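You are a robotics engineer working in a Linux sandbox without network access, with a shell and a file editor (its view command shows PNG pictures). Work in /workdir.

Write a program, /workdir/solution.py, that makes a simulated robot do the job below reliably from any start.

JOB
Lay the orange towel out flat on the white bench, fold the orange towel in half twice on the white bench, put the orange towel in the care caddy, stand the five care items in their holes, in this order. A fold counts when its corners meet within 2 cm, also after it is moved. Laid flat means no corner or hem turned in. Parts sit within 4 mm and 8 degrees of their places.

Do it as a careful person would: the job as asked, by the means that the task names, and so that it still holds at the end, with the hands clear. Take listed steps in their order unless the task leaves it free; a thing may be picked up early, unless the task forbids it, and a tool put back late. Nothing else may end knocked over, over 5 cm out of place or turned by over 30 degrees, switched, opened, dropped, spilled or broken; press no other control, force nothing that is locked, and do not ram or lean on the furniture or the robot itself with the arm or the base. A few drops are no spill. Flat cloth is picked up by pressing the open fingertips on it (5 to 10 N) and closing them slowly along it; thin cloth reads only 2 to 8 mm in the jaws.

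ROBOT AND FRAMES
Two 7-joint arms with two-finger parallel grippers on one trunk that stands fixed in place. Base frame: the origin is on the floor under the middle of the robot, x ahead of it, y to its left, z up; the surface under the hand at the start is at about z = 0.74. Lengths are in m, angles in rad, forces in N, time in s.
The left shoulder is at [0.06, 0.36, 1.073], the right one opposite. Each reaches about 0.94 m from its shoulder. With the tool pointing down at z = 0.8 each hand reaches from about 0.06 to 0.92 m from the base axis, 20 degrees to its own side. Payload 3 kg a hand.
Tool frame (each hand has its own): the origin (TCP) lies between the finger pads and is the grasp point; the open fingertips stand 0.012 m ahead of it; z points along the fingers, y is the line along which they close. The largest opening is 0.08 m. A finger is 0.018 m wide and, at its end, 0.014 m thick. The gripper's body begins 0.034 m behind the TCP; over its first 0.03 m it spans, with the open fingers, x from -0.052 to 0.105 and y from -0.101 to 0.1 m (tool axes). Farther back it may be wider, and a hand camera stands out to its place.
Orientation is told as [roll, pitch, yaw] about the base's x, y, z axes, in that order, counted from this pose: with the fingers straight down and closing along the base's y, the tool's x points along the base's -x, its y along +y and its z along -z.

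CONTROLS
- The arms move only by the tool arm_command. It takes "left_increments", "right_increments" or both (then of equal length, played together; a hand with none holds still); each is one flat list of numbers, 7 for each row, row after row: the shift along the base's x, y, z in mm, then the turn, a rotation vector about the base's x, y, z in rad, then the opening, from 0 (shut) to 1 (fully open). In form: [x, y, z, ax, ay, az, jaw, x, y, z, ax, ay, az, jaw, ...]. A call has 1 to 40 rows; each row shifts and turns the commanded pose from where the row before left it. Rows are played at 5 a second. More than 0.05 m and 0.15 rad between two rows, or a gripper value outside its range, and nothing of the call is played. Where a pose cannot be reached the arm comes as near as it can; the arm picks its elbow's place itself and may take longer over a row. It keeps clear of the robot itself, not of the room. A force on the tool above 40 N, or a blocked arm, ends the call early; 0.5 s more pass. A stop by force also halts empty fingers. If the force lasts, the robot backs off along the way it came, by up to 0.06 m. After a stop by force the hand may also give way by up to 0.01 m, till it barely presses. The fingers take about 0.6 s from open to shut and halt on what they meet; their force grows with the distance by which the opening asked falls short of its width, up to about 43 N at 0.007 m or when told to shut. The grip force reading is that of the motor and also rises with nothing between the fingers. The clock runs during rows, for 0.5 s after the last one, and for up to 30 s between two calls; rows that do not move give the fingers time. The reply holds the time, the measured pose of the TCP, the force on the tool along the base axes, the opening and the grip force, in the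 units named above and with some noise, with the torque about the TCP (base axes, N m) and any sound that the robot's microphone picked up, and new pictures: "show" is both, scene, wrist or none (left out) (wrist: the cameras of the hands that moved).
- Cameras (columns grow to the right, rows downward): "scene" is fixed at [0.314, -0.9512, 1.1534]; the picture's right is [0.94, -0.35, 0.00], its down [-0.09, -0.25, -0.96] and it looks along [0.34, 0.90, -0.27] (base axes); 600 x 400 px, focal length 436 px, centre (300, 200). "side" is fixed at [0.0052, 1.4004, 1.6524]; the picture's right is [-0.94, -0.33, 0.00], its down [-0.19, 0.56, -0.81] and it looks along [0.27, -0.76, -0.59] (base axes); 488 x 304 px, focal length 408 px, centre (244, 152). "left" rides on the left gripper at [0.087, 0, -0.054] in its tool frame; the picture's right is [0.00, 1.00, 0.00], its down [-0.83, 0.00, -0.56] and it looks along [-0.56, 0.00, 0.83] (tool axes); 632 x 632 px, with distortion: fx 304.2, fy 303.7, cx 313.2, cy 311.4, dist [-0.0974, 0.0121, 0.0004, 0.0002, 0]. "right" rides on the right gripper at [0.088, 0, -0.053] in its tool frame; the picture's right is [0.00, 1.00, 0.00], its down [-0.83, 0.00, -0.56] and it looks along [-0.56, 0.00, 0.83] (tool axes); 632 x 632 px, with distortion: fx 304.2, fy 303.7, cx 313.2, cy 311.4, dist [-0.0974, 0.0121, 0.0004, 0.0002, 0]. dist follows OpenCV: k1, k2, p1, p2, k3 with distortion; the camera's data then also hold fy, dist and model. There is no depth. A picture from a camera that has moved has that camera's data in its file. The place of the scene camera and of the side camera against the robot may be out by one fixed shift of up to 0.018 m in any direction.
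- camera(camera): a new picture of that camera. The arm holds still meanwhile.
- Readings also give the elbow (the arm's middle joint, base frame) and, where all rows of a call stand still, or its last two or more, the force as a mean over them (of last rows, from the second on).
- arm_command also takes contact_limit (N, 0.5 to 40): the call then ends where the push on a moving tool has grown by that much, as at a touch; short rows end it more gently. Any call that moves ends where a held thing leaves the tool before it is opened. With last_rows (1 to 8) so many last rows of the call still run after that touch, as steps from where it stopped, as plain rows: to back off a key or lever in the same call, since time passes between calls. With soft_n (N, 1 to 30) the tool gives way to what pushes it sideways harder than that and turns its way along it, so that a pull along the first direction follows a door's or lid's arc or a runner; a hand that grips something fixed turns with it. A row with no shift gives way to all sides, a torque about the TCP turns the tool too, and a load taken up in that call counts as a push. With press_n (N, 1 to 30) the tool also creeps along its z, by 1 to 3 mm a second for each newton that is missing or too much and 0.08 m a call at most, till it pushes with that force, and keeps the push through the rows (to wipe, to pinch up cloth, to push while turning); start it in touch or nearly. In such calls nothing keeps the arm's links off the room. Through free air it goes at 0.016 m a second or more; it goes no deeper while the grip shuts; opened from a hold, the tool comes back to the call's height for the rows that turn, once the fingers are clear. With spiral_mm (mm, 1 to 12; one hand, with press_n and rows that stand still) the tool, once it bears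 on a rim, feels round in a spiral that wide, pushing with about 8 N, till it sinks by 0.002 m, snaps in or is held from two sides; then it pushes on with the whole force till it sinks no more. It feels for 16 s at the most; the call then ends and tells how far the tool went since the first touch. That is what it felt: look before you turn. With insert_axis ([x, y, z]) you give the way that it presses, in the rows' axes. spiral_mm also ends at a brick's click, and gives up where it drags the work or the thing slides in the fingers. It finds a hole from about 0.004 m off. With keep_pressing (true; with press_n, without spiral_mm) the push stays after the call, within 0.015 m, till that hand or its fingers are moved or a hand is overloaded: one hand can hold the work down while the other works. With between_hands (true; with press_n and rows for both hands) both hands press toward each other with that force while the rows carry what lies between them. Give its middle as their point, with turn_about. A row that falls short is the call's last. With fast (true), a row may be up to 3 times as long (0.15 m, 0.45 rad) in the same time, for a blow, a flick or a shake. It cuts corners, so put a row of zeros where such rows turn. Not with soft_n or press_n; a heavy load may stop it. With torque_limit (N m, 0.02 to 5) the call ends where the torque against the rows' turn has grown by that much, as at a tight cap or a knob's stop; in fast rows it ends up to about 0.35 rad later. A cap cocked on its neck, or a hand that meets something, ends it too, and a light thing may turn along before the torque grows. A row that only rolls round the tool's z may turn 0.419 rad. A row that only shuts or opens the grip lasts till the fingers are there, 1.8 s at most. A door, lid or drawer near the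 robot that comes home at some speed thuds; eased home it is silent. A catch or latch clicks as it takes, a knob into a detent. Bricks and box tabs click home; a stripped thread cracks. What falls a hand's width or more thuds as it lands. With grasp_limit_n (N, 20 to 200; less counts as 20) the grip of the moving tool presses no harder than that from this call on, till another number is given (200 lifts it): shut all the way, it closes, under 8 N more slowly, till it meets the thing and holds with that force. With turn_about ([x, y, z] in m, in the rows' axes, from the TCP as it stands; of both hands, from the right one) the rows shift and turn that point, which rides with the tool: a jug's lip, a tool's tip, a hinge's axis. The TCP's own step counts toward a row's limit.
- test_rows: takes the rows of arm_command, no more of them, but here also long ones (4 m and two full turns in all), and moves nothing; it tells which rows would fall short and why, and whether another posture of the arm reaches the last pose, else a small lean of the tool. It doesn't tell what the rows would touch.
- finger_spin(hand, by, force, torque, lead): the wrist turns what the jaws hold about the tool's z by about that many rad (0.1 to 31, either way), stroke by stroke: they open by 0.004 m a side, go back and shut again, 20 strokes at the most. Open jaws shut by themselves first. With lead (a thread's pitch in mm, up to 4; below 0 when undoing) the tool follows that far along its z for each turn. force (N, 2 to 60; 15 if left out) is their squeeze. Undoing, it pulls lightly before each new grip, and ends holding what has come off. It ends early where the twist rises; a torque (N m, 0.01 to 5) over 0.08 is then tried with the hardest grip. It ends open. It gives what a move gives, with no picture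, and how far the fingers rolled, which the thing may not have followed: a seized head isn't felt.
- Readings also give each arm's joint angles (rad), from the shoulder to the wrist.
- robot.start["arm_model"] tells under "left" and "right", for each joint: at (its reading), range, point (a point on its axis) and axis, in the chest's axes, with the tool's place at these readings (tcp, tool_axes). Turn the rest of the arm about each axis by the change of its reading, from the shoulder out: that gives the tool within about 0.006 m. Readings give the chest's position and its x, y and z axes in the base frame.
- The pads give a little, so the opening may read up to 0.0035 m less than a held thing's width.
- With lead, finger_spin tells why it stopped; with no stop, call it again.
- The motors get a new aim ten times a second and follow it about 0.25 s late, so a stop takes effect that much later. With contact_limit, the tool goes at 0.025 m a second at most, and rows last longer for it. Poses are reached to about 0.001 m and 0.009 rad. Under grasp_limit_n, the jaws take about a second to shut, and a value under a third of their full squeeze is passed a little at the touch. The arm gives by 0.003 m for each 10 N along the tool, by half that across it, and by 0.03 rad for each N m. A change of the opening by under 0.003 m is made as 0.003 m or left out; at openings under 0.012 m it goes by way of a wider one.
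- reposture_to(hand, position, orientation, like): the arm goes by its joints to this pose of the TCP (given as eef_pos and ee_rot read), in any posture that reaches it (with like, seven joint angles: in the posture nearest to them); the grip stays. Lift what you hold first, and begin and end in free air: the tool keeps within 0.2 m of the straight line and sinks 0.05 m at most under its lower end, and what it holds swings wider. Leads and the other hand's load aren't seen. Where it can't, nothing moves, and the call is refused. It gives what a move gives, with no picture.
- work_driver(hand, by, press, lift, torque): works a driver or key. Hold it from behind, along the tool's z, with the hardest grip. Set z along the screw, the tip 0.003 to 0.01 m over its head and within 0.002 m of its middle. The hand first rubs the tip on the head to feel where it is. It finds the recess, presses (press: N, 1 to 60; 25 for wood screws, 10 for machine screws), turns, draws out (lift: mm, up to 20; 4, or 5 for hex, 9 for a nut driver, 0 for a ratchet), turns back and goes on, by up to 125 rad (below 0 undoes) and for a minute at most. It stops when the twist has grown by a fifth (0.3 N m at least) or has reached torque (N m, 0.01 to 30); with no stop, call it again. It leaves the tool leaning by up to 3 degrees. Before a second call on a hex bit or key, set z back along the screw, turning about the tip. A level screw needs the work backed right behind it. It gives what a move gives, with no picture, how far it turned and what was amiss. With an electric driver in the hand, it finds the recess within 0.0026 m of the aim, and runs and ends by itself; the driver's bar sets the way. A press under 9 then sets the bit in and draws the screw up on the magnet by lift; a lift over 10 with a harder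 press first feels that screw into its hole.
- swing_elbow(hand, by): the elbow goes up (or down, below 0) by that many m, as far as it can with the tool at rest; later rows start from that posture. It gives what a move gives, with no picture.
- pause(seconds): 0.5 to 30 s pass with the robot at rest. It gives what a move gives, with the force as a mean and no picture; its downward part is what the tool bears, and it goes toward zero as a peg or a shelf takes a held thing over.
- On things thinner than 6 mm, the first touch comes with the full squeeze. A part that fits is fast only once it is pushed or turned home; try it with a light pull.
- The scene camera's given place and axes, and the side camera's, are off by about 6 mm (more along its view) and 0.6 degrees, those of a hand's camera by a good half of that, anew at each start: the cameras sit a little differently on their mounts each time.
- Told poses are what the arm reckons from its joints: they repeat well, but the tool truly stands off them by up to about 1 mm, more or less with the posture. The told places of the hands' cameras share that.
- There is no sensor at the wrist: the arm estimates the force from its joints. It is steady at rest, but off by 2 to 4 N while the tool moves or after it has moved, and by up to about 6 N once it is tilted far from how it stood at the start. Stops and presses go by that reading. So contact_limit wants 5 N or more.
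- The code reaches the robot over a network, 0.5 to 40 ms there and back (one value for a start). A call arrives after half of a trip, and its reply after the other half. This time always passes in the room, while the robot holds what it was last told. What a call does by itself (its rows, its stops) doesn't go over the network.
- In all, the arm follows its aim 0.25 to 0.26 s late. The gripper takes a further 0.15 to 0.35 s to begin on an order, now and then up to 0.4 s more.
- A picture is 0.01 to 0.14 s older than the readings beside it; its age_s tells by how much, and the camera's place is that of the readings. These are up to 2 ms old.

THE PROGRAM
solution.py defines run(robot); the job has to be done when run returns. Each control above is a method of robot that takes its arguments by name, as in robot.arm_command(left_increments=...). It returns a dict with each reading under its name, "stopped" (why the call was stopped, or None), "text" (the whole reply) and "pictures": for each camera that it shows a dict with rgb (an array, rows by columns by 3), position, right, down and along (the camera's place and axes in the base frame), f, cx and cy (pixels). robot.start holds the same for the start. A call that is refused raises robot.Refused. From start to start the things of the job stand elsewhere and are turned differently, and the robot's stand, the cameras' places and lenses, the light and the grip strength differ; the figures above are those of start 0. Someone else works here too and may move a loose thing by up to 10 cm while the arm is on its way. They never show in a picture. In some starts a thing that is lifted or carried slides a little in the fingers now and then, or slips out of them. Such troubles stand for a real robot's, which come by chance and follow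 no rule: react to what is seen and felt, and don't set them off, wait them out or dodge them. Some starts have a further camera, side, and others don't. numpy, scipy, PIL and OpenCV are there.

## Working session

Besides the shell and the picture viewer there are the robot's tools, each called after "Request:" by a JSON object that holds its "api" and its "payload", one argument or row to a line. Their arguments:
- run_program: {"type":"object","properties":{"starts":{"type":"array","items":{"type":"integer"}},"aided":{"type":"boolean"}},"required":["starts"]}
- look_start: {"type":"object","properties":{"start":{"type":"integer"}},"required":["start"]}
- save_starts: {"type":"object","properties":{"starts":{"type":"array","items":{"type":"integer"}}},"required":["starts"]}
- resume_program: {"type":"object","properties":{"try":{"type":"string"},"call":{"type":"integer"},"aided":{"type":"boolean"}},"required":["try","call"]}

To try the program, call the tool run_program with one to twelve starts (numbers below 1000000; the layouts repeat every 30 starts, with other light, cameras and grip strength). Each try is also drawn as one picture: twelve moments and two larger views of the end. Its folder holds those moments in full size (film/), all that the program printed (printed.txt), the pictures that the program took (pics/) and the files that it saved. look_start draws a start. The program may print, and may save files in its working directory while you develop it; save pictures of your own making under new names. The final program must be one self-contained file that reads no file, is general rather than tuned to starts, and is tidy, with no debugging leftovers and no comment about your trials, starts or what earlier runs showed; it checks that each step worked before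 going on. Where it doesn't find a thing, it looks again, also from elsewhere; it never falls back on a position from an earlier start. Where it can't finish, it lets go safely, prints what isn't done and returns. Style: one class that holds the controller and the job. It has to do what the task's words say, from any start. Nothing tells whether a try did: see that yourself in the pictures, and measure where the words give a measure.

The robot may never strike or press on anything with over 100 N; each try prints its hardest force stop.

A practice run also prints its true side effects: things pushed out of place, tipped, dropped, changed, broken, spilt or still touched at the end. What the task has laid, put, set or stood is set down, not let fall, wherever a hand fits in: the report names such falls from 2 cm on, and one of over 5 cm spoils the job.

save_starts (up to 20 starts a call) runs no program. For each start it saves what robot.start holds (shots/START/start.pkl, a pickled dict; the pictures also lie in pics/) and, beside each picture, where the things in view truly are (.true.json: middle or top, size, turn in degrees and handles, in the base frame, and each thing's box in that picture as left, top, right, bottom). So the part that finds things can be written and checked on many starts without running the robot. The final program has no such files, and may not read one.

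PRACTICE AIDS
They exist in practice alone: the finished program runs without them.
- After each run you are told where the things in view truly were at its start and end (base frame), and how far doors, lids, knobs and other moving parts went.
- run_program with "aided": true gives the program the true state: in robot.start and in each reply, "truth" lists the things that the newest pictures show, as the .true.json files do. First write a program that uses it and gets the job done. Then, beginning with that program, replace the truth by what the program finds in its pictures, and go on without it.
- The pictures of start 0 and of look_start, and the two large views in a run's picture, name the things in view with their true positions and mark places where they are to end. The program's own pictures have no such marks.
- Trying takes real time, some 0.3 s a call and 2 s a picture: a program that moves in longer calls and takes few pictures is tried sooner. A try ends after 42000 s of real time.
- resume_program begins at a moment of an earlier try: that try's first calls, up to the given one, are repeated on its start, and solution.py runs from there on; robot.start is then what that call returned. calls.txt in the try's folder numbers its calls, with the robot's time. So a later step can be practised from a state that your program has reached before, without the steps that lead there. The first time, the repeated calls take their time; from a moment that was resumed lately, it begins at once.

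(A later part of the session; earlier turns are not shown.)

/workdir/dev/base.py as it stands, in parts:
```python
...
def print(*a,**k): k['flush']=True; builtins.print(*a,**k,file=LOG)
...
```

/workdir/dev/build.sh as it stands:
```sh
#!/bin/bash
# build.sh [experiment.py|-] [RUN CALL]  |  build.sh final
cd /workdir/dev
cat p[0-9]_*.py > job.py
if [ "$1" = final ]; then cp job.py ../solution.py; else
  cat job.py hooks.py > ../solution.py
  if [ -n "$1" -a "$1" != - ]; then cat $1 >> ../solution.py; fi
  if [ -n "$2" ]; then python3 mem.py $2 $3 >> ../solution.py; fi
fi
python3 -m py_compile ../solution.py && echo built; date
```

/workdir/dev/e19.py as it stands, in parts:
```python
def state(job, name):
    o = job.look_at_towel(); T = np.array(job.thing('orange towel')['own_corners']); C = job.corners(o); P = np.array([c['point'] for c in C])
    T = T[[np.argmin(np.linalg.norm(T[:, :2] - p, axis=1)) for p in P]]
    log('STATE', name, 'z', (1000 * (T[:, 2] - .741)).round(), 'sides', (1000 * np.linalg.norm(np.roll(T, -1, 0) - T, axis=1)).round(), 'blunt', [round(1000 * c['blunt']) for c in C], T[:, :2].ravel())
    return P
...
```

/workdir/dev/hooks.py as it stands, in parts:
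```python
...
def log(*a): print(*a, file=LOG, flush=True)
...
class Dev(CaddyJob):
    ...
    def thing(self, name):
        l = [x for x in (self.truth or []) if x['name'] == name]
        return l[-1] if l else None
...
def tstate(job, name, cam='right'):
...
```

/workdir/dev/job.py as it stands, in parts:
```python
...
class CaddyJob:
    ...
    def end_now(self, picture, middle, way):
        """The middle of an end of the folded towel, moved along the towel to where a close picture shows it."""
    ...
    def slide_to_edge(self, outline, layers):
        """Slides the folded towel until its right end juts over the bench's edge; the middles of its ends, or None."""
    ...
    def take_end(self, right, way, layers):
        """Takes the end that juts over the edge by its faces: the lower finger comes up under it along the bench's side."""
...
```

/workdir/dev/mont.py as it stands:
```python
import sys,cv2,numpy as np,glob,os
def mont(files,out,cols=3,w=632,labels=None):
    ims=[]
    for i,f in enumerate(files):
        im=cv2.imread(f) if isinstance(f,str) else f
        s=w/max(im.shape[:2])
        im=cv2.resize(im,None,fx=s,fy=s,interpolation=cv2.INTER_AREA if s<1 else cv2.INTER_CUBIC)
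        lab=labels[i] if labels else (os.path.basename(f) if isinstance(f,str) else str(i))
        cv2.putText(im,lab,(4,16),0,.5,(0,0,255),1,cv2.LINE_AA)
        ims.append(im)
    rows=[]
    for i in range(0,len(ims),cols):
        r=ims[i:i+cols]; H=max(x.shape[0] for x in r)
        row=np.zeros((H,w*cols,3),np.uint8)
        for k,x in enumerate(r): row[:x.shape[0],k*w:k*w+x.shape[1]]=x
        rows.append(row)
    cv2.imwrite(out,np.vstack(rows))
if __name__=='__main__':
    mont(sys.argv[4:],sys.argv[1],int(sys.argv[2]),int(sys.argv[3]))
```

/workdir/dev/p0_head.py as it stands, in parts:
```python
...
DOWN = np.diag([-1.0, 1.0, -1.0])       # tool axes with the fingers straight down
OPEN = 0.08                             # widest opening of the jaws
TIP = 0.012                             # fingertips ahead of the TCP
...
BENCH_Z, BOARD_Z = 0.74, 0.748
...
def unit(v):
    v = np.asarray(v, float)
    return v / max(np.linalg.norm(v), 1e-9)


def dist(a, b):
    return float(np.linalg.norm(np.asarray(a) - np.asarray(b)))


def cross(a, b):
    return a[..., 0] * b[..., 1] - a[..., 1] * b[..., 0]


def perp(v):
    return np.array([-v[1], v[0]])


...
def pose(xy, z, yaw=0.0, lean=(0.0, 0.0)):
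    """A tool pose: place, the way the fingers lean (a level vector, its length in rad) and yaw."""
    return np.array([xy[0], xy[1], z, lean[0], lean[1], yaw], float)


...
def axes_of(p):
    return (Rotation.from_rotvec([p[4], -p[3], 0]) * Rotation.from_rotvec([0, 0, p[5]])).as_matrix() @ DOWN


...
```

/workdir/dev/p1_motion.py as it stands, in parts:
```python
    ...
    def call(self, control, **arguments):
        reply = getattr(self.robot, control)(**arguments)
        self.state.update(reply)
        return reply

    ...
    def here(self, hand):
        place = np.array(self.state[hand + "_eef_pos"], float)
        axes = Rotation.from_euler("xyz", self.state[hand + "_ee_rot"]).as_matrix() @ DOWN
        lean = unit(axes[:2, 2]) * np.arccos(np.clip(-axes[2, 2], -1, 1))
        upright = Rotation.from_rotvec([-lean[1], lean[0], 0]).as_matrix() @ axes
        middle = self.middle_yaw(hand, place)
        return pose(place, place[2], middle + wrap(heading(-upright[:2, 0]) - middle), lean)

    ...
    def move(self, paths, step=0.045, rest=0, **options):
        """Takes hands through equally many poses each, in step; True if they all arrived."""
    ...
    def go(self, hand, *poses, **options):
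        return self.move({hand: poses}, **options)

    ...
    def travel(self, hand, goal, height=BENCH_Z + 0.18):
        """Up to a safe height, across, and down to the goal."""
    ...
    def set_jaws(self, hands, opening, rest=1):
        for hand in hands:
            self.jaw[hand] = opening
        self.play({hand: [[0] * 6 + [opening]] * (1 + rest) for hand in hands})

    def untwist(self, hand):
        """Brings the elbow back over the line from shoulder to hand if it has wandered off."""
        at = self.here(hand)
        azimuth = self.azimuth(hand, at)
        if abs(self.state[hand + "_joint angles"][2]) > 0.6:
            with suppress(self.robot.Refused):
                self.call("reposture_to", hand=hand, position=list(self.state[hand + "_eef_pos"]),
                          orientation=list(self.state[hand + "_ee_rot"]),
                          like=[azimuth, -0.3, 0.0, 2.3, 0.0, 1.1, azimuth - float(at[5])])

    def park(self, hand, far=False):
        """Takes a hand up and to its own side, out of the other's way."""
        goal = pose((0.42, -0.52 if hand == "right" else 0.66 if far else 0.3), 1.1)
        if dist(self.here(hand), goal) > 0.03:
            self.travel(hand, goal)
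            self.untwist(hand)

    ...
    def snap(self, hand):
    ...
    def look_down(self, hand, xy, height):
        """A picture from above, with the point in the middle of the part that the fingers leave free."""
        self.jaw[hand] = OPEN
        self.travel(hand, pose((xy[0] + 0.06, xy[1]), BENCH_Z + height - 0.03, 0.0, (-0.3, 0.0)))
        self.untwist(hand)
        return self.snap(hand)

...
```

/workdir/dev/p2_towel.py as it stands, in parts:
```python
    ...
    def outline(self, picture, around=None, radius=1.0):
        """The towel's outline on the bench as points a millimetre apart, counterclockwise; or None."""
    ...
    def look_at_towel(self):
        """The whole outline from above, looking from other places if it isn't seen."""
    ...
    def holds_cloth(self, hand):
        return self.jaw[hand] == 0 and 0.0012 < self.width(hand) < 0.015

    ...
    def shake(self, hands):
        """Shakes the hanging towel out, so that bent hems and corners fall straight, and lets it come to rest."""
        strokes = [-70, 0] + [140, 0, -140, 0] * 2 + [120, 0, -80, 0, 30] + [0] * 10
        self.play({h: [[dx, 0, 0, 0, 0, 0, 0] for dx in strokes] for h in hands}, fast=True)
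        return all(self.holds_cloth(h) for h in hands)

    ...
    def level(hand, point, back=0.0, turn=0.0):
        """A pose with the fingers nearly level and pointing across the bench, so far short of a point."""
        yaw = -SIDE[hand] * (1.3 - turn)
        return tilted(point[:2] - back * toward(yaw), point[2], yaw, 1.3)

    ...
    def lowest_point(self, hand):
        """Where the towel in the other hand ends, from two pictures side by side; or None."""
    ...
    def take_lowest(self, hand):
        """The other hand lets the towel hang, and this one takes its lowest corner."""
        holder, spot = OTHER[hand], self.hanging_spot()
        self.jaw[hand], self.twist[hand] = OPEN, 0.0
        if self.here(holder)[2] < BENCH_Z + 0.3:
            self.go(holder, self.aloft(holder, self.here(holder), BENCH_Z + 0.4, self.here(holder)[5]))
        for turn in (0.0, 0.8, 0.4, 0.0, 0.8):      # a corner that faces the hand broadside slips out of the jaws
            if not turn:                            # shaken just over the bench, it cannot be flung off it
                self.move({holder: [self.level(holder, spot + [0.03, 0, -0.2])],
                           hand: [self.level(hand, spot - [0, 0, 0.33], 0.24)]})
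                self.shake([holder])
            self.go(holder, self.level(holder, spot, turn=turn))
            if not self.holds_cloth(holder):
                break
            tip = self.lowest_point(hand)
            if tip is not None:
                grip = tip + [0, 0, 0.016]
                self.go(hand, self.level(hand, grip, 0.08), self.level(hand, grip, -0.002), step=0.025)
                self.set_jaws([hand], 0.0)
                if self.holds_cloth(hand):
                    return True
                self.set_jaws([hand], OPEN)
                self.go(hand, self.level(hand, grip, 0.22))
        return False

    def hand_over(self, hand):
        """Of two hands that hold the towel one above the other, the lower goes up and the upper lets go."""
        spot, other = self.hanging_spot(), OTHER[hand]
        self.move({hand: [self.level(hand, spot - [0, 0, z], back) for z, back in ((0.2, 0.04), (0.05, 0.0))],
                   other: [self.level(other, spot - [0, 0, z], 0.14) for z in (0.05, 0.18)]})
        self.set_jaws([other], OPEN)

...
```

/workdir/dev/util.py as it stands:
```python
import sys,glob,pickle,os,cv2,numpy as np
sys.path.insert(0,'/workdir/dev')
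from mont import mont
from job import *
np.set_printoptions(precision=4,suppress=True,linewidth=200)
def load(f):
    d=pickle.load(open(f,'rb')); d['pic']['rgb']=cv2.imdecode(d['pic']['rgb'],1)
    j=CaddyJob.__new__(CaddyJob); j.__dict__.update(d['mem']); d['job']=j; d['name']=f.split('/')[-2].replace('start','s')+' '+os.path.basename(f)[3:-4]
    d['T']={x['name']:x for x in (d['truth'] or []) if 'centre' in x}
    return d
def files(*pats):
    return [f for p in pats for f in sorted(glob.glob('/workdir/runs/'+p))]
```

```bash
cd /workdir; for d in runs/046_*; do echo "== $d"; grep -E "^(STATE|PARAMS|DROP)" $d/log.txt | grep -v "^DROP" | cut -d'|' -f1 | grep -v "STATE flat" | cut -c1-150; done | head -130
```

```text
== runs/046_start420
PARAMS 0.02 0.0188 0.032 0.0022000000000000014 0.012
STATE carried L [-35 -11  28]=46 R [-21   2  25]=33 in [  11 -384    3]=384 out [  -3 -397    6]=397 z [28 31  6  0] w 1.3 2.3 
STATE fold1 L [  2 -13   1]=13 R [-1  1  3]=3 in [  -8 -379    4]=379 out [  -5 -393    2]=393 z [1 5 2 0] w 14.4 45.0 
STATE carried L [  2 -12   1]=12 R [ 9 -2 -7]=12 in [-12 -34  46]=58 out [-19 -44  54]=72 z [ 1 47 54  0] w 14.4 4.2 
STATE fold2 L [  3 -11   1]=11 R [ -2  73 -12]=74 in [-8 49  3]=50 out [ -3 -35  16]=39 z [ 1  4 16  0] w 14.4 79.6 
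PARAMS 0.02 0.0188 0.022 -0.0018000000000000004 0.02
STATE carried L [-21  -4  33]=39 R [-25   8  22]=34 in [ -32 -381   -5]=382 out [ -28 -393    6]=394 z [33 28  6  0] w 1.7 2.5 
STATE fold1 L [  5 -12   0]=13 R [-3  2 13]=13 in [ -37 -377   17]=379 out [ -29 -391    4]=392 z [ 0 17  4  0] w 27.7 28.3 
STATE carried L [  6 -11   0]=13 R [-40  84  27]=97 in [-14 -57  27]=65 out [  32 -152    0]=155 z [ 0 27  0  0] w 27.7 2.5 
STATE fold2 L [  5 -11   0]=12 R [-33 110  25]=118 in [ -7 -32  25]=41 out [  31 -153    0]=156 z [ 0 25  0  0] w 27.7 80.0 
== runs/046_start421
PARAMS 0.028 0.022 0.014 -0.005 0.012
STATE carried L [-41  -7  33]=53 R [-27  -1  24]=36 in [ -42 -385   -9]=387 out [ -56 -391    0]=395 z [33 24  0  0] w 2.0 1.4 
STATE fold1 L [-58  -9 111]=126 R [-9  0  5]=10 in [ -27 -373 -104]=388 out [ -76 -382    2]=389 z [111   7   2   0] w 14.3 28.6 
== runs/046_start422
PARAMS 0.014 0.0164 0.022 -0.0018000000000000004 0.012
STATE carried L [-24 -30   2]=38 R [-18  -4  23]=29 in [  42 -357   21]=360 out [  36 -383    0]=385 z [ 2 23  0  0] w 2.7 2.0 
STATE fold1 L [ 34 -25   8]=43 R [-8 -6  5]=11 in [  -5 -365   -3]=365 out [  37 -384    0]=386 z [8 5 0 0] w 27.8 14.0 
== runs/046_start423
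PARAMS 0.028 0.022 0.014 -0.005 0.012
STATE carried L [-25   3  38]=46 R [-22  -5  19]=29 in [   8 -402  -12]=402 out [   5 -394    7]=394 z [38 26  7  0] w 2.0 2.0 
STATE fold1 L [ 30 -24   0]=38 R [-27  -3  17]=32 in [ -54 -371   23]=376 out [   3 -392    6]=392 z [ 0 23  6  0] w 28.2 13.9 
== runs/046_start424
PARAMS 0.02 0.0188 0.014 -0.005 0.012
STATE carried L [-20  -8  31]=38 R [-33   9   6]=35 in [  -4 -379  -26]=380 out [   9 -396   -1]=396 z [35  9  3  4] w 1.9 2.2 
STATE fold1 L [15 -2 -3]=15 R [ 7  7 13]=16 in [   3 -387   14]=387 out [  11 -396   -2]=396 z [ 0 14  1  3] w 27.8 44.8 
STATE carried L [15 -2 -3]=15 R [27 25 -3]=37 in [ -1 -18  36]=40 out [-13 -45  36]=59 z [ 0 36 39  3] w 27.8 10.0 
STATE fold2 L [15 -2 -1]=15 R [16 -3 -9]=19 in [-1 14  0]=14 out [-2 15  8]=17 z [0 0 9 1] w 27.8 79.9 
STATE stowed L [-2  9  1]=9 R [0 7 7]=10 in [17 -6  0]=18 out [15 -4 -6]=17 z [12 12  5 11] w 79.9 79.9 
== runs/046_start428
PARAMS 0.014 0.0164 0.014 -0.005 0.02
STATE carried L [-31 -15   2]=34 R [-33  15   0]=36 in [ -42 -362    3]=364 out [ -40 -392    5]=394 z [2 5 5 0] w 2.0 2.0 
STATE fold1 L [  7 -22  18]=29 R [ 2 -1 11]=11 in [ -47 -367   -2]=370 out [ -42 -388    5]=390 z [18 16  5  0] w 13.9 44.7 
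STATE carried L [  9 -22  13]=27 R [11  4 -6]=13 in [ 7  5 17]=19 out [  5 -21  36]=42 z [13 30 36  0] w 13.9 2.6 
STATE fold2 L [ 12 -17  10]=23 R [ 8 -1 -2]=8 in [ 6 14 -1]=15 out [10 -2 11]=15 z [10  9 11  0] w 13.9 79.5 
STATE stowed L [-6 10 -3]=12 R [11  1  0]=11 in [ 6 -2 -2]=7 out [-11   7  -5]=14 z [ 8  6  6 11] w 80.0 79.5 
PARAMS 0.028 0.022 0.022 -0.0018000000000000004 0.012
STATE carried L [-23  -8  40]=47 R [-23   6  39]=46 in [  -4 -383   -1]=383 out [  -4 -397    0]=397 z [40 39  0  0] w 2.0 2.3 
STATE fold1 L [ 0 -8  2]=8 R [ 2  4 13]=14 in [  -5 -383   11]=383 out [  -7 -395    0]=395 z [ 2 13  0  0] w 27.8 45.5 
STATE carried L [ 1 -7  2]=7 R [33 -3 35]=48 in [ -7 -46  37]=59 out [-39 -50   4]=64 z [ 2 39  4  0] w 27.8 3.2 
STATE fold2 L [ 0 -7  2]=7 R [13 65 -4]=66 in [ 0 35  1]=35 out [-13 -37   7]=40 z [2 3 7 0] w 27.8 80.0 
== runs/046_start430
PARAMS 0.028 0.022 0.022 -0.0018000000000000004 0.012
STATE carried L [-19 -32  48]=61 R [-21   9  34]=41 in [  23 -352  -14]=353 out [  25 -393    0]=394 z [48 34  0  0] w 1.9 2.0 
STATE fold1 L [ 32 -18   0]=37 R [-21  12  41]=48 in [ -29 -363   41]=366 out [  24 -393    0]=394 z [ 0 41  0  0] w 45.1 44.9 
== runs/046_start432
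== runs/046_start433
== runs/046_start438
PARAMS 0.008 0.014 0.022 -0.0018000000000000004 0.012
STATE carried L [ -6 -11   3]=13 R [-18  15   7]=24 in [ -52 -371    4]=375 out [ -40 -397    0]=399 z [3 7 0 0] w 1.9 1.9 
STATE fold1 L [-1 -8  2]=8 R [-12  11  12]=20 in [ -47 -376   10]=379 out [ -36 -395    0]=397 z [ 2 12  0  0] w 13.9 27.9 
STATE carried L [-1 -8  2]=8 R [ 1 16 24]=29 in [-16 -35  34]=51 out [-18 -59  12]=63 z [ 2 36 12  0] w 13.9 5.9 
STATE fold2 L [-2 -7  2]=8 R [-13  17  -9]=23 in [45 67 -2]=81 out [56 43  9]=71 z [2 0 9 0] w 13.9 79.4 
PARAMS 0.014 0.0164 0.022 -0.0018000000000000004 0.02
STATE carried L [-16  -4  11]=20 R [-23   6  12]=27 in [ -18 -382   -1]=382 out [ -11 -392   -2]=392 z [13 12  0  2] w 2.5 1.5 
STATE fold1 L [  1 -11  23]=26 R [-12   5  11]=17 in [ -23 -377  -12]=378 out [ -10 -393    0]=393 z [23 11  0  0] w 28.5 45.0 
STATE carried L [ 12 -12  20]=26 R [-7 21 41]=47 in [-32 -28  27]=50 out [-13 -61   6]=63 z [20 47  6  0] w 28.5 3.1 
STATE fold2 L [ 15 -12  16]=25 R [-14  15  18]=27 in [-28 -28   9]=41 out [  1 -55   7]=55 z [16 25  7  0] w 28.5 80.0 
STATE stowed L [ -1  12 -14]=18 R [14 -8  9]=18 in [ 24 -14   9]=29 out [  9   6 -14]=18 z [ 4 13  4 18] w 80.0 80.0 
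== runs/046_start440
PARAMS 0.028 0.022 0.032 0.0022000000000000014 0.02
STATE carried L [-25 -15  32]=43 R [-20  -5  24]=32 in [  16 -381    7]=381 out [  11 -391   15]=391 z [32 39 15  0] w 1.3 2.0 
STATE fold1 L [ -7 -10   3]=13 R [-9  1 -2]=9 in [  12 -382    4]=382 out [  14 -393    9]=393 z [3 7 9 0] w 14.2 44.8 
STATE carried L [ -7 -10   3]=13 R [ 3 14  3]=15 in [ -2 -28  49]=56 out [-12 -52  49]=72 z [ 3 52 49  0] w 14.2 3.1 
STATE fold2 L [ -7 -10   3]=13 R [ -5  61 -23]=65 in [-4 28 -3]=28 out [ -6 -43  23]=49 z [ 3  0 23  0] w 14.2 79.9 
PARAMS 0.014 0.0164 0.022 -0.0018000000000000004 0.012
STATE carried L [-30 -33   2]=45 R [-43  13  -2]=45 in [  14 -344    1]=344 out [  27 -390    5]=391 z [4 5 7 2] w 2.2 2.0 
STATE fold1 L [  0 -21  22]=30 R [-14   9  18]=25 in [  14 -362    0]=362 out [  28 -392    4]=393 z [24 24  6  2] w 45.4 14.0 
STATE carried L [ 10 -14   9]=19 R [-9 54 21]=59 in [-20   9  34]=40 out [ -1 -59  22]=63 z [11 45 24  2] w 45.4 3.1 
STATE fold2 L [ 11 -13   5]=18 R [-20  59 -17]=65 in [-21  28  -1]=35 out [ 10 -44  21]=50 z [ 5  4 21  0] w 45.4 79.7 
== runs/046_start442
PARAMS 0.028 0.022 0.014 -0.005 0.012
STATE carried L [-23  -4  14]=27 R [-16   3  30]=34 in [ -24 -382   13]=383 out [ -31 -389   -3]=390 z [25 38  8 11] w 1.8 2.3 
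STATE fold1 L [  5 -16   8]=19 R [23  3  1]=23 in [ -15 -371   -6]=371 out [ -33 -390    1]=391 z [14  8  7  6] w 45.1 14.3 
STATE carried L [  8 -13   9]=18 R [43 39 34]=67 in [14 22 29]=39 out [-21 -30   4]=37 z [10 39  5  1] w 45.1 3.2 
STATE fold2 L [  6 -15   7]=18 R [26  0  5]=26 in [19 39  1]=43 out [-1 24  3]=24 z [7 8 3 0] w 45.1 79.8 
STATE stowed L [-17  -2  -2]=17 R [ 6 20 -1]=21 in [42 12 -1]=44 out [ 19 -10  -2]=22 z [7 6 7 9] w 80.0 80.0 
```

```bash
cd /workdir; cat dev/show.py | head -40; ls runs/046_start440 | sed -n 1,200p | grep -E "pkl" | tr '\n' ' '
```

```text
from util import *
# show.py cols w [o] patterns : raw pictures, or top-down with tips when 'o' is given
a=sys.argv[3:]; o=a[0]=='o'; ims=[];lab=[]
for f in files(*a[o:]):
    if f.endswith('.png'): ims.append(cv2.imread(f)); lab.append(f[-30:]); continue
    d=load(f); im=d['pic']['rgb']; j=d['job']
    if o and j.caddy:
        low=np.array([j.near_x-.02,j.right_y-.03]); im=j.top_down(d['pic'],low,low+[.62,.56],.742).copy()
        px=lambda p:tuple(int(v) for v in ((np.array(p[:2])-low)*1000)[::-1])
        ol=j.outline(d['pic'])
        if ol is not None:
            for t in j.tips(ol):
                cv2.circle(im,px(t['point']),7,(0,255,0) if t['clean'] else (0,0,255),1)
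        if 'orange towel' in d['T']:
            for c in d['T']['orange towel']['own_corners']: cv2.circle(im,px(c),2,(0,0,0),-1)
    ims.append(im[:,:,::-1].copy()); lab.append(d['name'])
mont(ims,'/workdir/v/a.png',int(sys.argv[1]),int(sys.argv[2]),lab); print(len(ims))
my_001_r_look_for_bench.pkl my_002_r_survey.pkl my_003_r_measure_edge.pkl my_004_l_survey.pkl my_005_l_look_for_caddy.pkl my_006_r_lay_flat.pkl my_007_r_take.pkl my_008_l_lowest_point.pkl my_009_l_lowest_point.pkl my_010_r_lowest_point.pkl my_011_r_lowest_point.pkl my_012_r_open_out.pkl my_013_r_lies_on_top.pkl my_014_r_open_out.pkl my_015_r_lies_on_top.pkl my_016_r_take.pkl my_017_r_lay_flat.pkl my_018_l_take.pkl my_019_r_take.pkl my_020_r_lay_flat.pkl my_021_r_lay_flat.pkl my_022_l_take.pkl my_023_r_take.pkl my_024_l_corner_now.pkl my_025_r_corner_now.pkl my_026_l_corner_now.pkl my_027_r_corner_now.pkl my_028_l_fold_lengthwise.pkl my_029_r_fold_lengthwise.pkl my_030_l_drop_hem.pkl my_031_r_drop_hem.pkl my_032_r_experiment.pkl my_033_r_experiment.pkl my_034_r_experiment.pkl my_035_r_slide_to_edge.pkl my_036_r_slide_to_edge.pkl my_037_r_fold_across.pkl my_038_r_fold_across.pkl my_039_r_drop_hem.pkl my_040_r_experiment.pkl my_041_r_experiment.pkl my_042_r_lay_flat.pkl my_043_r_take.pkl my_044_r_take.pkl my_045_r_take.pkl my_046_l_lowest_point.pkl my_047_l_lowest_point.pkl my_048_l_lowest_point.pkl my_049_r_lowest_point.pkl my_050_r_lowest_point.pkl my_051_r_lowest_point.pkl my_052_r_lowest_point.pkl my_053_r_lowest_point.pkl my_054_r_lowest_point.pkl my_055_r_open_out.pkl my_056_r_lowest_point.pkl my_057_r_lowest_point.pkl my_058_r_open_out.pkl my_059_r_lies_on_top.pkl my_060_r_lowest_point.pkl my_061_r_lowest_point.pkl my_062_r_open_out.pkl my_063_r_lies_on_top.pkl my_064_r_take.pkl my_065_r_lay_flat.pkl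 my_066_r_lay_flat.pkl my_067_l_take.pkl my_068_r_take.pkl my_069_l_take.pkl my_070_l_corner_now.pkl my_071_r_corner_now.pkl my_072_l_corner_now.pkl my_073_r_corner_now.pkl my_074_l_fold_lengthwise.pkl my_075_r_fold_lengthwise.pkl my_076_l_drop_hem.pkl my_077_r_drop_hem.pkl my_078_r_experiment.pkl my_079_r_experiment.pkl my_080_r_experiment.pkl my_081_r_slide_to_edge.pkl my_082_r_slide_to_edge.pkl my_083_r_fold_across.pkl my_084_r_fold_across.pkl my_085_r_drop_hem.pkl my_086_r_experiment.pkl my_087_r_experiment.pkl 
```

```bash
cd /workdir/dev; python3 show.py 3 520 '046_start440/my_037*' '046_start440/my_038*' '046_start440/my_039*' '046_start440/my_040*' '046_start440/my_084*' '046_start440/my_086*' || cat util.py; grep -A12 "> take_end" ../runs/046_start440/log.txt | sed -e 's/F\[[^]]*\]//g' -e 's/Q.*//' | head -0; awk '/> fold_across/{c++} c==1' ../runs/046_start440/log.txt | sed -e 's/Q.*//' | cut -c1-220 | head -48
```

```text
6
> fold_across <(1092, 2)> 
> slide_to_edge <(1092, 2)> 2 
      #153 t=329.1 r[ 0.671 -0.521  0.91  -0.305  0.001  0.003] F[0.3, -0.4, 0.6] w0.0797 g0  
   PIC 35 #154 right slide_to_edge ([[0.678, -0.517, 0.748], [0.687, -0.518, 0.75], [0.673, -0.125, 0.741], [0.666, -0.135, 0.744]], 0.52)
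< end_now [ 0.612 -0.523]
      #155 t=330.9 r[ 0.609 -0.457  0.81   0.004 -0.002  0.037] F[0.9, 0.2, -0.6] w0.0356 g0  
      #156 t=332.3 r[ 0.609 -0.457  0.768  0.     0.     0.039] F[0.4, 0.0, 0.1] w0.0356 g0  
      #157 t=334.4 r[ 0.609 -0.458  0.754  0.     0.     0.037] F[1.2, 0.0, 0.5] w0.0356 g0  
      #158 t=335.7 r[ 0.61  -0.458  0.754  0.002  0.     0.037] F[0.8, 0.7, 4.6] w0.0356 g0  
      #159 t=337.1 r[ 0.61  -0.458  0.754  0.002 -0.002  0.037] F[0.6, -0.3, 6.9] w0.0356 g0  
      #160 t=339.4 r[ 0.613 -0.525  0.754  0.003  0.     0.039] F[0.6, 2.4, 6.8] w0.0356 g0  
      #161 t=340.7 r[ 0.612 -0.526  0.811  0.     0.     0.038] F[0.0, 0.9, -2.5] w0.0356 g0  
      #162 t=344.2 r[ 0.591 -0.34   1.19  -0.299  0.003  0.002] F[2.7, 0.7, -0.2] w0.0799 g0  
   PIC 36 #163 right slide_to_edge ([[0.68, -0.581, 0.726], [0.69, -0.583, 0.727], [0.675, -0.19, 0.741], [0.669, -0.2, 0.744]], 0.51)
< slide_to_edge ([ 0.616 -0.589], [ 0.599 -0.192]) t=344 #163 real=1001
> take_end [ 0.616 -0.589] [-0.043  0.999] 2 
      #164 t=347.0 r[ 0.618 -0.617  0.84  -0.057  1.099  0.05 ] F[2.4, -1.3, -0.5] w0.0799 g0  
      #165 t=348.3 r[ 0.617 -0.611  0.737 -0.046  1.095  0.042] F[2.1, 0.1, -0.8] w0.0799 g0  
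      #166 t=351.0 r[ 0.615 -0.557  0.736 -0.046  1.102  0.038] F[1.6, -1.7, -1.9] w0.0799 g0 {'contact_limit': 10} 
      #167 t=352.8 r[ 0.616 -0.574  0.749 -0.047  1.102  0.041] F[3.1, 0.1, -2.9] w0.0140 g0  
      #168 t=354.1 r[ 0.615 -0.577  0.749 -0.045  1.099  0.039] F[3.1, -4.0, -1.3] w0.0038 g27  
< take_end True t=354 #168 real=1019
      #169 t=355.6 r[ 0.614 -0.549  0.8   -0.024  0.604  0.04 ] F[1.5, -0.6, -0.6] w0.0029 g27  
      #170 t=360.7 r[ 0.603 -0.263  0.812  0.    -0.003  0.042] F[1.6, -0.2, 0.5] w0.0031 g27  
   PIC 37 #171 right fold_across ([[0.668, -0.272, 0.82], [0.662, -0.292, 0.817], [0.676, -0.197, 0.741], [0.669, -0.206, 0.744]], 0.26)
< end_now [ 0.599 -0.201]
      #172 t=362.1 r[ 0.601 -0.228  0.784  0.    -0.004  0.037] F[0.6, 0.0, -0.4] w0.0031 g27  
   PIC 38 #173 right fold_across ([[0.667, -0.234, 0.793], [0.664, -0.248, 0.79], [0.676, -0.196, 0.741], [0.669, -0.206, 0.744]], 0.24)
STATE carried L [ -7 -10   3]=13 R [ 3 14  3]=15 in [ -2 -28  49]=56 out [-12 -52  49]=72 z [ 3 52 49  0] w 14.2 3.1 | [ 0.669 -0.206  0.667 -0.234  0.664 -0.248  0.676 -0.196]
      #174 t=363.7 r[ 0.601 -0.228  0.784  0.    -0.002  0.031] F[0.9, 0.2, -0.3] w0.0140 g0  
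      #175 t=365.2 r[ 0.601 -0.227  0.864  0.    -0.003  0.042] F[1.4, 1.0, -1.6] w0.0140 g0  
   PIC 39 #176 right drop_hem ([[0.665, -0.178, 0.741], [0.67, -0.239, 0.764], [0.676, -0.196, 0.741], [0.669, -0.206, 0.744]], 0.26)
DROP 2 right gap 14 w 3.1 g 27 at [ 0.601 -0.228  0.784  0.    -0.004  0.037]
< fold_across True t=365 #176 real=1076
      #177 t=367.4 r[ 0.736 -0.197  0.91  -0.3    0.002 -0.   ] F[2.1, 0.6, -0.2] w0.0799 g0  
      #178 t=369.1 r[ 0.737 -0.198  0.909 -0.303  0.    -0.004] F[0.3, -0.4, 0.3] w0.0799 g0 {'hand': 'right', 'position': [0.736, -0.197, 0.9099], 'orientation': [0.002, 0.3, 0.0], 'like': [0.23657403435499533, -0.3, 0.
   PIC 40 #179 right experiment ([[0.665, -0.178, 0.741], [0.67, -0.239, 0.764], [0.676, -0.196, 0.741], [0.669, -0.206, 0.744]], 0.26)
      #180 t=371.5 r[ 0.59  -0.34   1.19  -0.297  0.001  0.007] F[1.3, 1.9, -1.5] w0.0799 g0  
   PIC 41 #181 right experiment ([[0.665, -0.178, 0.741], [0.67, -0.239, 0.764], [0.676, -0.196, 0.741], [0.669, -0.206, 0.744]], 0.26)
STATE fold2 L [ -7 -10   3]=13 R [ -5  61 -23]=65 in [-4 28 -3]=28 out [ -6 -43  23]=49 z [ 3  0 23  0] w 14.2 79.9 | [ 0.669 -0.206  0.665 -0.178  0.67  -0.239  0.676 -0.196]
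ENDS (array([ 0.607, -0.379]), array([ 0.6  , -0.175]), [np.float64(0.1522617087931034), np.float64(0.14819716855114862)])
> lay_flat 
      #182 t=372.3 r[ 0.59  -0.34   1.19  -0.297  0.003 -0.003] F[-0.3, 1.5, -0.3] w0.0799 g0  
   PIC 42 #183 right lay_flat ([[0.665, -0.178, 0.741], [0.67, -0.239, 0.764], [0.676, -0.196, 0.741], [0.669, -0.206, 0.744]], 0.26)
< lies_flat False
< near_hem None
> open_out <(671, 2)> 
> take_diagonal <(671, 2)> 
```

View /workdir/v/a.png

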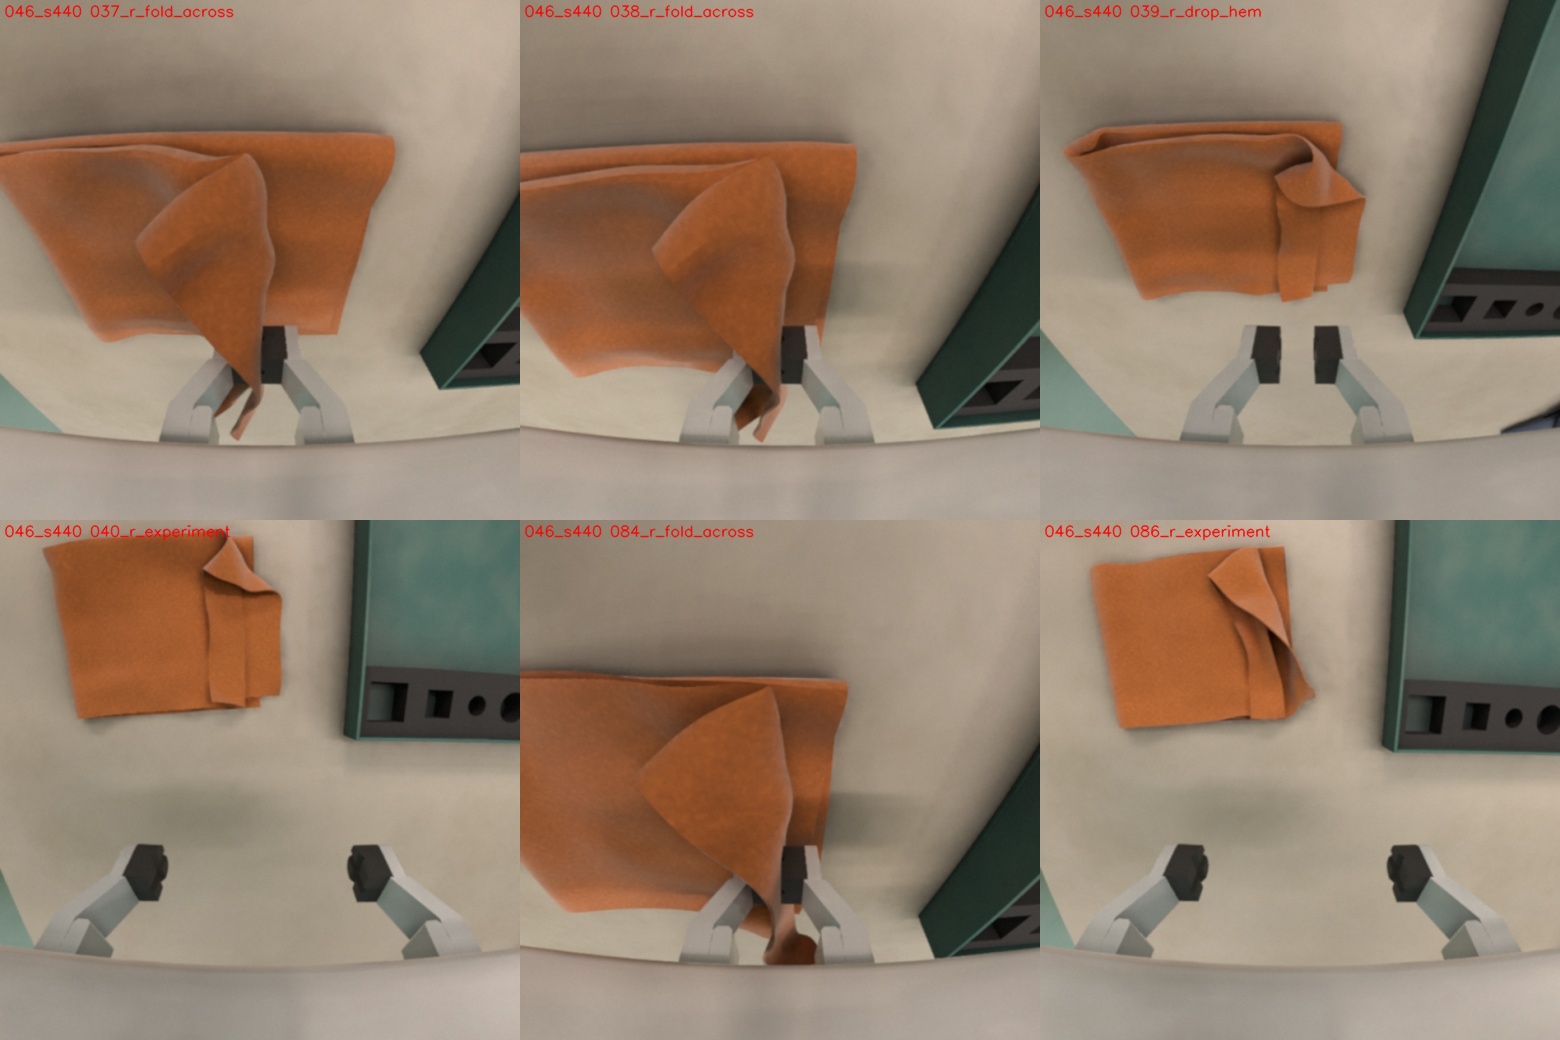

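```bash
cd /workdir/dev; python3 - <<'EOF'
import re
p=open('p1_motion.py').read()
old=p[p.index('    def untwist(self, hand):'):p.index('    def park(self')]
new='''    def reposture(self, hand, goal, like):
        """Takes an empty hand to a pose by its joints, in the posture nearest to the given one."""
        with suppress(self.robot.Refused):
            self.call("reposture_to", hand=hand, position=goal[:3].tolist(), like=[float(angle) for angle in like],
                      orientation=Rotation.from_matrix(axes_of(goal) @ DOWN).as_euler("xyz").tolist())

    def untwist(self, hand):
        """Brings the elbow back over the line from shoulder to hand if it has wandered off."""
        at, joints = self.here(hand), self.state[hand + "_joint angles"]
        azimuth = self.azimuth(hand, at)
        if abs(joints[2]) > 0.6 or joints[5] < 0:
            self.reposture(hand, at, [azimuth, -0.3, 0.0, 2.3, 0.0, 1.1, azimuth - at[5]])

'''
p=p.replace(old,new)
p=p.replace('''        if dist(self.here(hand), goal) > 0.03:
            self.travel(hand, goal)''','''        if dist(self.here(hand), goal) > 0.03:
            self.jaw[hand] = OPEN
            self.travel(hand, goal)''')
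open('p1_motion.py','w').write(p)
p=open('p2_towel.py').read()
old=p[p.index('        for turn in (0.0, 0.8, 0.4, 0.0, 0.8):'):p.index('    def hand_over(')]
new='''        waiting = self.level(hand, spot - [0, 0, 0.33], 0.24)
        if hand == "left":                          # on a straight way there its wrist may flip over
            self.set_jaws([hand], OPEN, rest=0)
            self.reposture(hand, waiting, [0.85, -0.25, -0.1, 2.4, 1.95, 0.6, -2.25])
        for turn in (0.0, 0.8, 0.4, 0.0, 0.8):      # a corner that faces the hand broadside slips out of the jaws
            if not turn:                            # shaken just over the bench, it cannot be flung off it
                if not (self.move({holder: [self.level(holder, spot + [0.03, 0, -0.2])], hand: [waiting]})
                        and self.shake([holder])):
                    break
            if not (self.go(holder, self.level(holder, spot, turn=turn)) and self.holds_cloth(holder)):
                break
            tip = self.lowest_point(hand)
            if tip is not None and tip[2] > BENCH_Z + 0.2:
                grip = tip + [0, 0, 0.016]
                self.go(hand, self.level(hand, grip, 0.08), self.level(hand, grip, -0.002), step=0.025)
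                self.set_jaws([hand], 0.0)
                if self.holds_cloth(hand):
                    return True
                self.set_jaws([hand], OPEN)
                self.go(hand, self.level(hand, grip, 0.22))
        return False

'''
p=p.replace(old,new)
open('p2_towel.py','w').write(p)
EOF
cat mem.py; grep -h "^#\?15[0-3]\b" ../runs/046_start440/calls.txt | cut -c1-150; for s in 420 424 428 438 440 442; do echo $s $(grep -B3 "> fold_across" ../runs/046_start$s/log.txt | grep -o "PIC [0-9]* #[0-9]*"); done
```

```text
import sys,glob,pickle
# mem.py RUN CALL : memory of the last picture taken up to that call
run,call=sys.argv[1],int(sys.argv[2]); best=None
for f in sorted(glob.glob('/workdir/runs/%s/my_*.pkl'%run)):
    m=pickle.load(open(f,'rb'))['mem']
    if best is None or m['calls']<=call: best=m
print('MEM = %r\nCALLS = %d'%(pickle.dumps(best),call))
150 324.3 s camera
151 326.6 s arm_command
152 326.7 s camera
153 329.1 s arm_command
420 PIC 36 #166 PIC 76 #353
424 PIC 51 #260
428 PIC 31 #136 PIC 75 #349
438 PIC 39 #180 PIC 78 #370
440 PIC 34 #152 PIC 80 #361
442 PIC 42 #218
```

```bash
cd /workdir/dev; cat > e23.py <<'EOF'
def fold2(job, o, LIFT=0.14, LEAN=0.5, H=0.032, GAP=0.04, OFF=0.0, F=0.0):
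    log('PARAMS', LIFT, LEAN, H, GAP, OFF, F)
    self = job
    ends = self.slide_to_edge(o, 2)
    if ends is None: return False
    (right, left), way = ends, unit(ends[1] - ends[0])
    side = -OFF * perp(way)
    if not self.take_end(right + side, way, 2): return False
    at = self.here('right'); bite = (at[:2] - right) @ way + TIP
    def P(xy, z, lean): return pose(xy, BENCH_Z + z, at[5], lean * way)
    self.go('right', P(at[:2], 0.06, 0.8), P(at[:2], LIFT, 0.4), step=0.02)
    tstate(self, 'lifted')
    self.go('right', P(at[:2] + 0.14 * way, 0.16, 0), step=0.02, rest=1)
    out = self.outline(self.snap('right'), left - 0.04 * way, 0.12)
    u, v = (out - left) @ way, cross(way, out - left); left = left + np.percentile(u[np.abs(v) < 0.05], 90) * way
    log('left now', left)
    self.go('right', P(left + side - 0.075 * way, 0.08, -0.6 * LEAN), step=0.02, rest=1)
    left = self.end_now(self.snap('right'), left, way)
    h = H - TIP * np.cos(LEAN) - 0.005
    flap = bite - TIP * np.sin(LEAN) + h * np.tan((np.pi / 2 - LEAN) / 2) + F
    self.go('right', P(left + side - (flap + 0.015) * way, H + 0.008, -LEAN), P(left + side - flap * way, H, -LEAN), step=0.015, rest=1)
    self.snap('right'); tstate(self, 'carried', None)
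    self.set_jaws(['right'], GAP)
    at = self.here('right')
    self.go('right', at - np.r_[0.04 * axes_of(at)[:, 2], 0, 0, 0], P(at[:2] + 0.02 * way, 0.12, 0), step=0.02)
    self.snap('right'); tstate(self, 'fold2', None)
    T = np.array(self.thing('orange towel')['own_corners'])[self.T0]
    print('worst %.0f' % (1000 * max(dist(a, b) for a, b in combinations(T, 2))), (1000 * (T - T[3])).round().astype(int).tolist())
    self.look_down('right', T[3, :2] - [0.07, 0.03], 0.2)
def experiment(job):
    o = job.look_at_towel(); tstate(job, 'fold1', None)
    fold2(job, o)
EOF
./build.sh e23.py 046_start440 152
```

```text
built
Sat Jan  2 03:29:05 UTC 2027
```

Request:
{"api": "resume_program", "payload": {
  "try": "046_start440",
  "call": 152,
  "aided": true
}}

```text
start 440: the program ran to its end; ended at 376 s after 32 calls; force stops 0; side effects: none; picture: runs/047_start440/film.png
truly, at the start (base frame, m): orange towel middle [0.641, -0.362, 0.764], its own corners [[0.681, -0.466, 0.746], [0.619, -0.394, 0.741], [0.705, -0.286, 0.763], [0.61, -0.406, 0.741]], 19% lying open; white bench top [0.74, 0.029, 0.74], turned 90.0 degrees; care caddy top [0.515, 0.004, 0.744], turned 90.0 degrees; green solution bottle middle [0.592, 0.199, 0.794], turned -90.0 degrees; mini whitener bottle middle [0.406, 0.199, 0.788], turned -90.0 degrees; round dauber brush middle [0.652, 0.199, 0.79], turned -90.0 degrees; suede eraser middle [0.528, 0.199, 0.779], turned -90.0 degrees; cedar block middle [0.466, 0.199, 0.775], turned -90.0 degrees; stock board middle [0.53, 0.199, 0.744], turned -90.0 degrees; care caddy middle [0.545, 0.004, 0.758], turned -90.0 degrees; folded grey shorts middle [0.536, 0.429, 0.764], turned -89.0 degrees; folded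 black shorts middle [0.528, 0.426, 0.748], turned -91.0 degrees
truly, at the end (base frame, m): orange towel middle [0.606, -0.35, 0.747], its own corners [[0.661, -0.238, 0.741], [0.661, -0.279, 0.768], [0.683, -0.259, 0.741], [0.676, -0.268, 0.744]], 27% lying open; white bench top [0.74, 0.029, 0.74], turned 90.0 degrees; care caddy top [0.515, 0.004, 0.744], turned 90.0 degrees; green solution bottle middle [0.592, 0.199, 0.794], turned -90.0 degrees; mini whitener bottle middle [0.406, 0.199, 0.788], turned -90.0 degrees; round dauber brush middle [0.652, 0.199, 0.79], turned -90.0 degrees; suede eraser middle [0.528, 0.199, 0.779], turned -90.0 degrees; cedar block middle [0.466, 0.199, 0.775], turned -90.0 degrees; care caddy middle [0.545, 0.004, 0.758], turned -90.0 degrees; folded grey shorts middle [0.536, 0.429, 0.764], turned -89.0 degrees; stock board middle [0.53, 0.199, 0.744], turned -90.0 degrees; folded black shorts middle [0.528, 0.426, 0.748], turned -91.0 degrees
worst 49 [[-7, -9, 3], [-22, 21, 0], [-22, -20, 27], [0, 0, 0]]
```

```bash
cd /workdir/dev; cat > rl.sh <<'EOF'
#!/bin/bash
d=$(ls -d /workdir/runs/* | tail -${1:-1} | head -1); grep -E "^(STATE|PARAMS|left now|< end_now|Trace|      TEXT)" $d/log.txt | cut -c1-200
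python3 show.py 3 520 "$(basename $d)/my_*fold2*"
EOF
chmod +x rl.sh; ./rl.sh; grep "#1[67]" ../runs/047_start440/log.txt | grep -v PIC | sed -e 's/Q.*//' | tail -12
```

```text
STATE fold1 L [ -7 -10   3]=13 R [-9  1 -2]=9 in [  12 -382    4]=382 out [  14 -393    9]=393 z [3 7 9 0] w 14.2 79.7 | [ 0.666 -0.135  0.678 -0.517  0.687 -0.518  0.673 -0.125]
PARAMS 0.14 0.5 0.032 0.04 0.0 0.0
< end_now [ 0.613 -0.523]
STATE lifted L [ -8 -10   3]=13 R [ 7  5 17]=19 in [ -16 -342  125]=364 out [ -31 -357  111]=375 z [  3 128 111   0] w 14.2 2.3 | [ 0.674 -0.27   0.658 -0.612  0.651 -0.617  0.682 -0.26 ]
left now [ 0.603 -0.26 ]
< end_now [ 0.603 -0.262]
STATE carried L [-8 -9  3]=12 R [ 1 22  7]=23 in [-6 -9 39]=40 out [-15 -40  35]=55 z [ 3 42 35  0] w 14.2 2.3 | [ 0.676 -0.268  0.67  -0.277  0.669 -0.299  0.684 -0.259]
STATE fold2 L [-7 -9  3]=12 R [  0  41 -27]=49 in [-15  30  -3]=34 out [-22 -20  27]=40 z [ 3  0 27  0] w 14.2 40.3 | [ 0.676 -0.268  0.661 -0.238  0.661 -0.279  0.683 -0.259]
5
< slide_to_edge ([ 0.615 -0.59 ], [ 0.6   -0.192]) t=345 #165 real=708
      #166 t=347.7 r[ 0.615 -0.617  0.84  -0.036  1.104  0.038] F[2.5, -1.1, -1.0] w0.0799 g0  
      #167 t=349.4 r[ 0.616 -0.61   0.738 -0.043  1.095  0.037] F[1.8, -0.6, 0.1] w0.0799 g0  
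      #168 t=352.1 r[ 0.613 -0.557  0.737 -0.042  1.097  0.036] F[3.2, -1.8, -1.2] w0.0799 g0 {'contact_limit': 10} 
      #169 t=353.8 r[ 0.614 -0.574  0.748 -0.044  1.102  0.036] F[3.1, 0.4, -1.4] w0.0140 g0  
      #170 t=359.5 r[ 0.614 -0.575  0.747 -0.044  1.102  0.036] F[3.2, -0.3, -1.3] w0.0058 g4  
< take_end True t=360 #170 real=732
      #171 t=361.5 r[ 0.614 -0.574  0.88  -0.015  0.403  0.037] F[1.4, -0.4, 0.3] w0.0023 g27  
      #173 t=364.0 r[ 0.61  -0.435  0.9    0.005 -0.002  0.033] F[1.9, -0.2, -0.7] w0.0023 g27  
      #175 t=366.2 r[ 0.605 -0.335  0.821  0.008 -0.3    0.038] F[0.0, -0.2, 1.1] w0.0023 g27  
      #177 t=368.2 r[ 0.604 -0.293  0.772  0.021 -0.502  0.038] F[1.5, 0.1, 0.0] w0.0023 g27  
      #179 t=369.6 r[ 0.604 -0.293  0.772  0.021 -0.502  0.038] F[1.5, 0.1, 0.0] w0.0403 g0  
```

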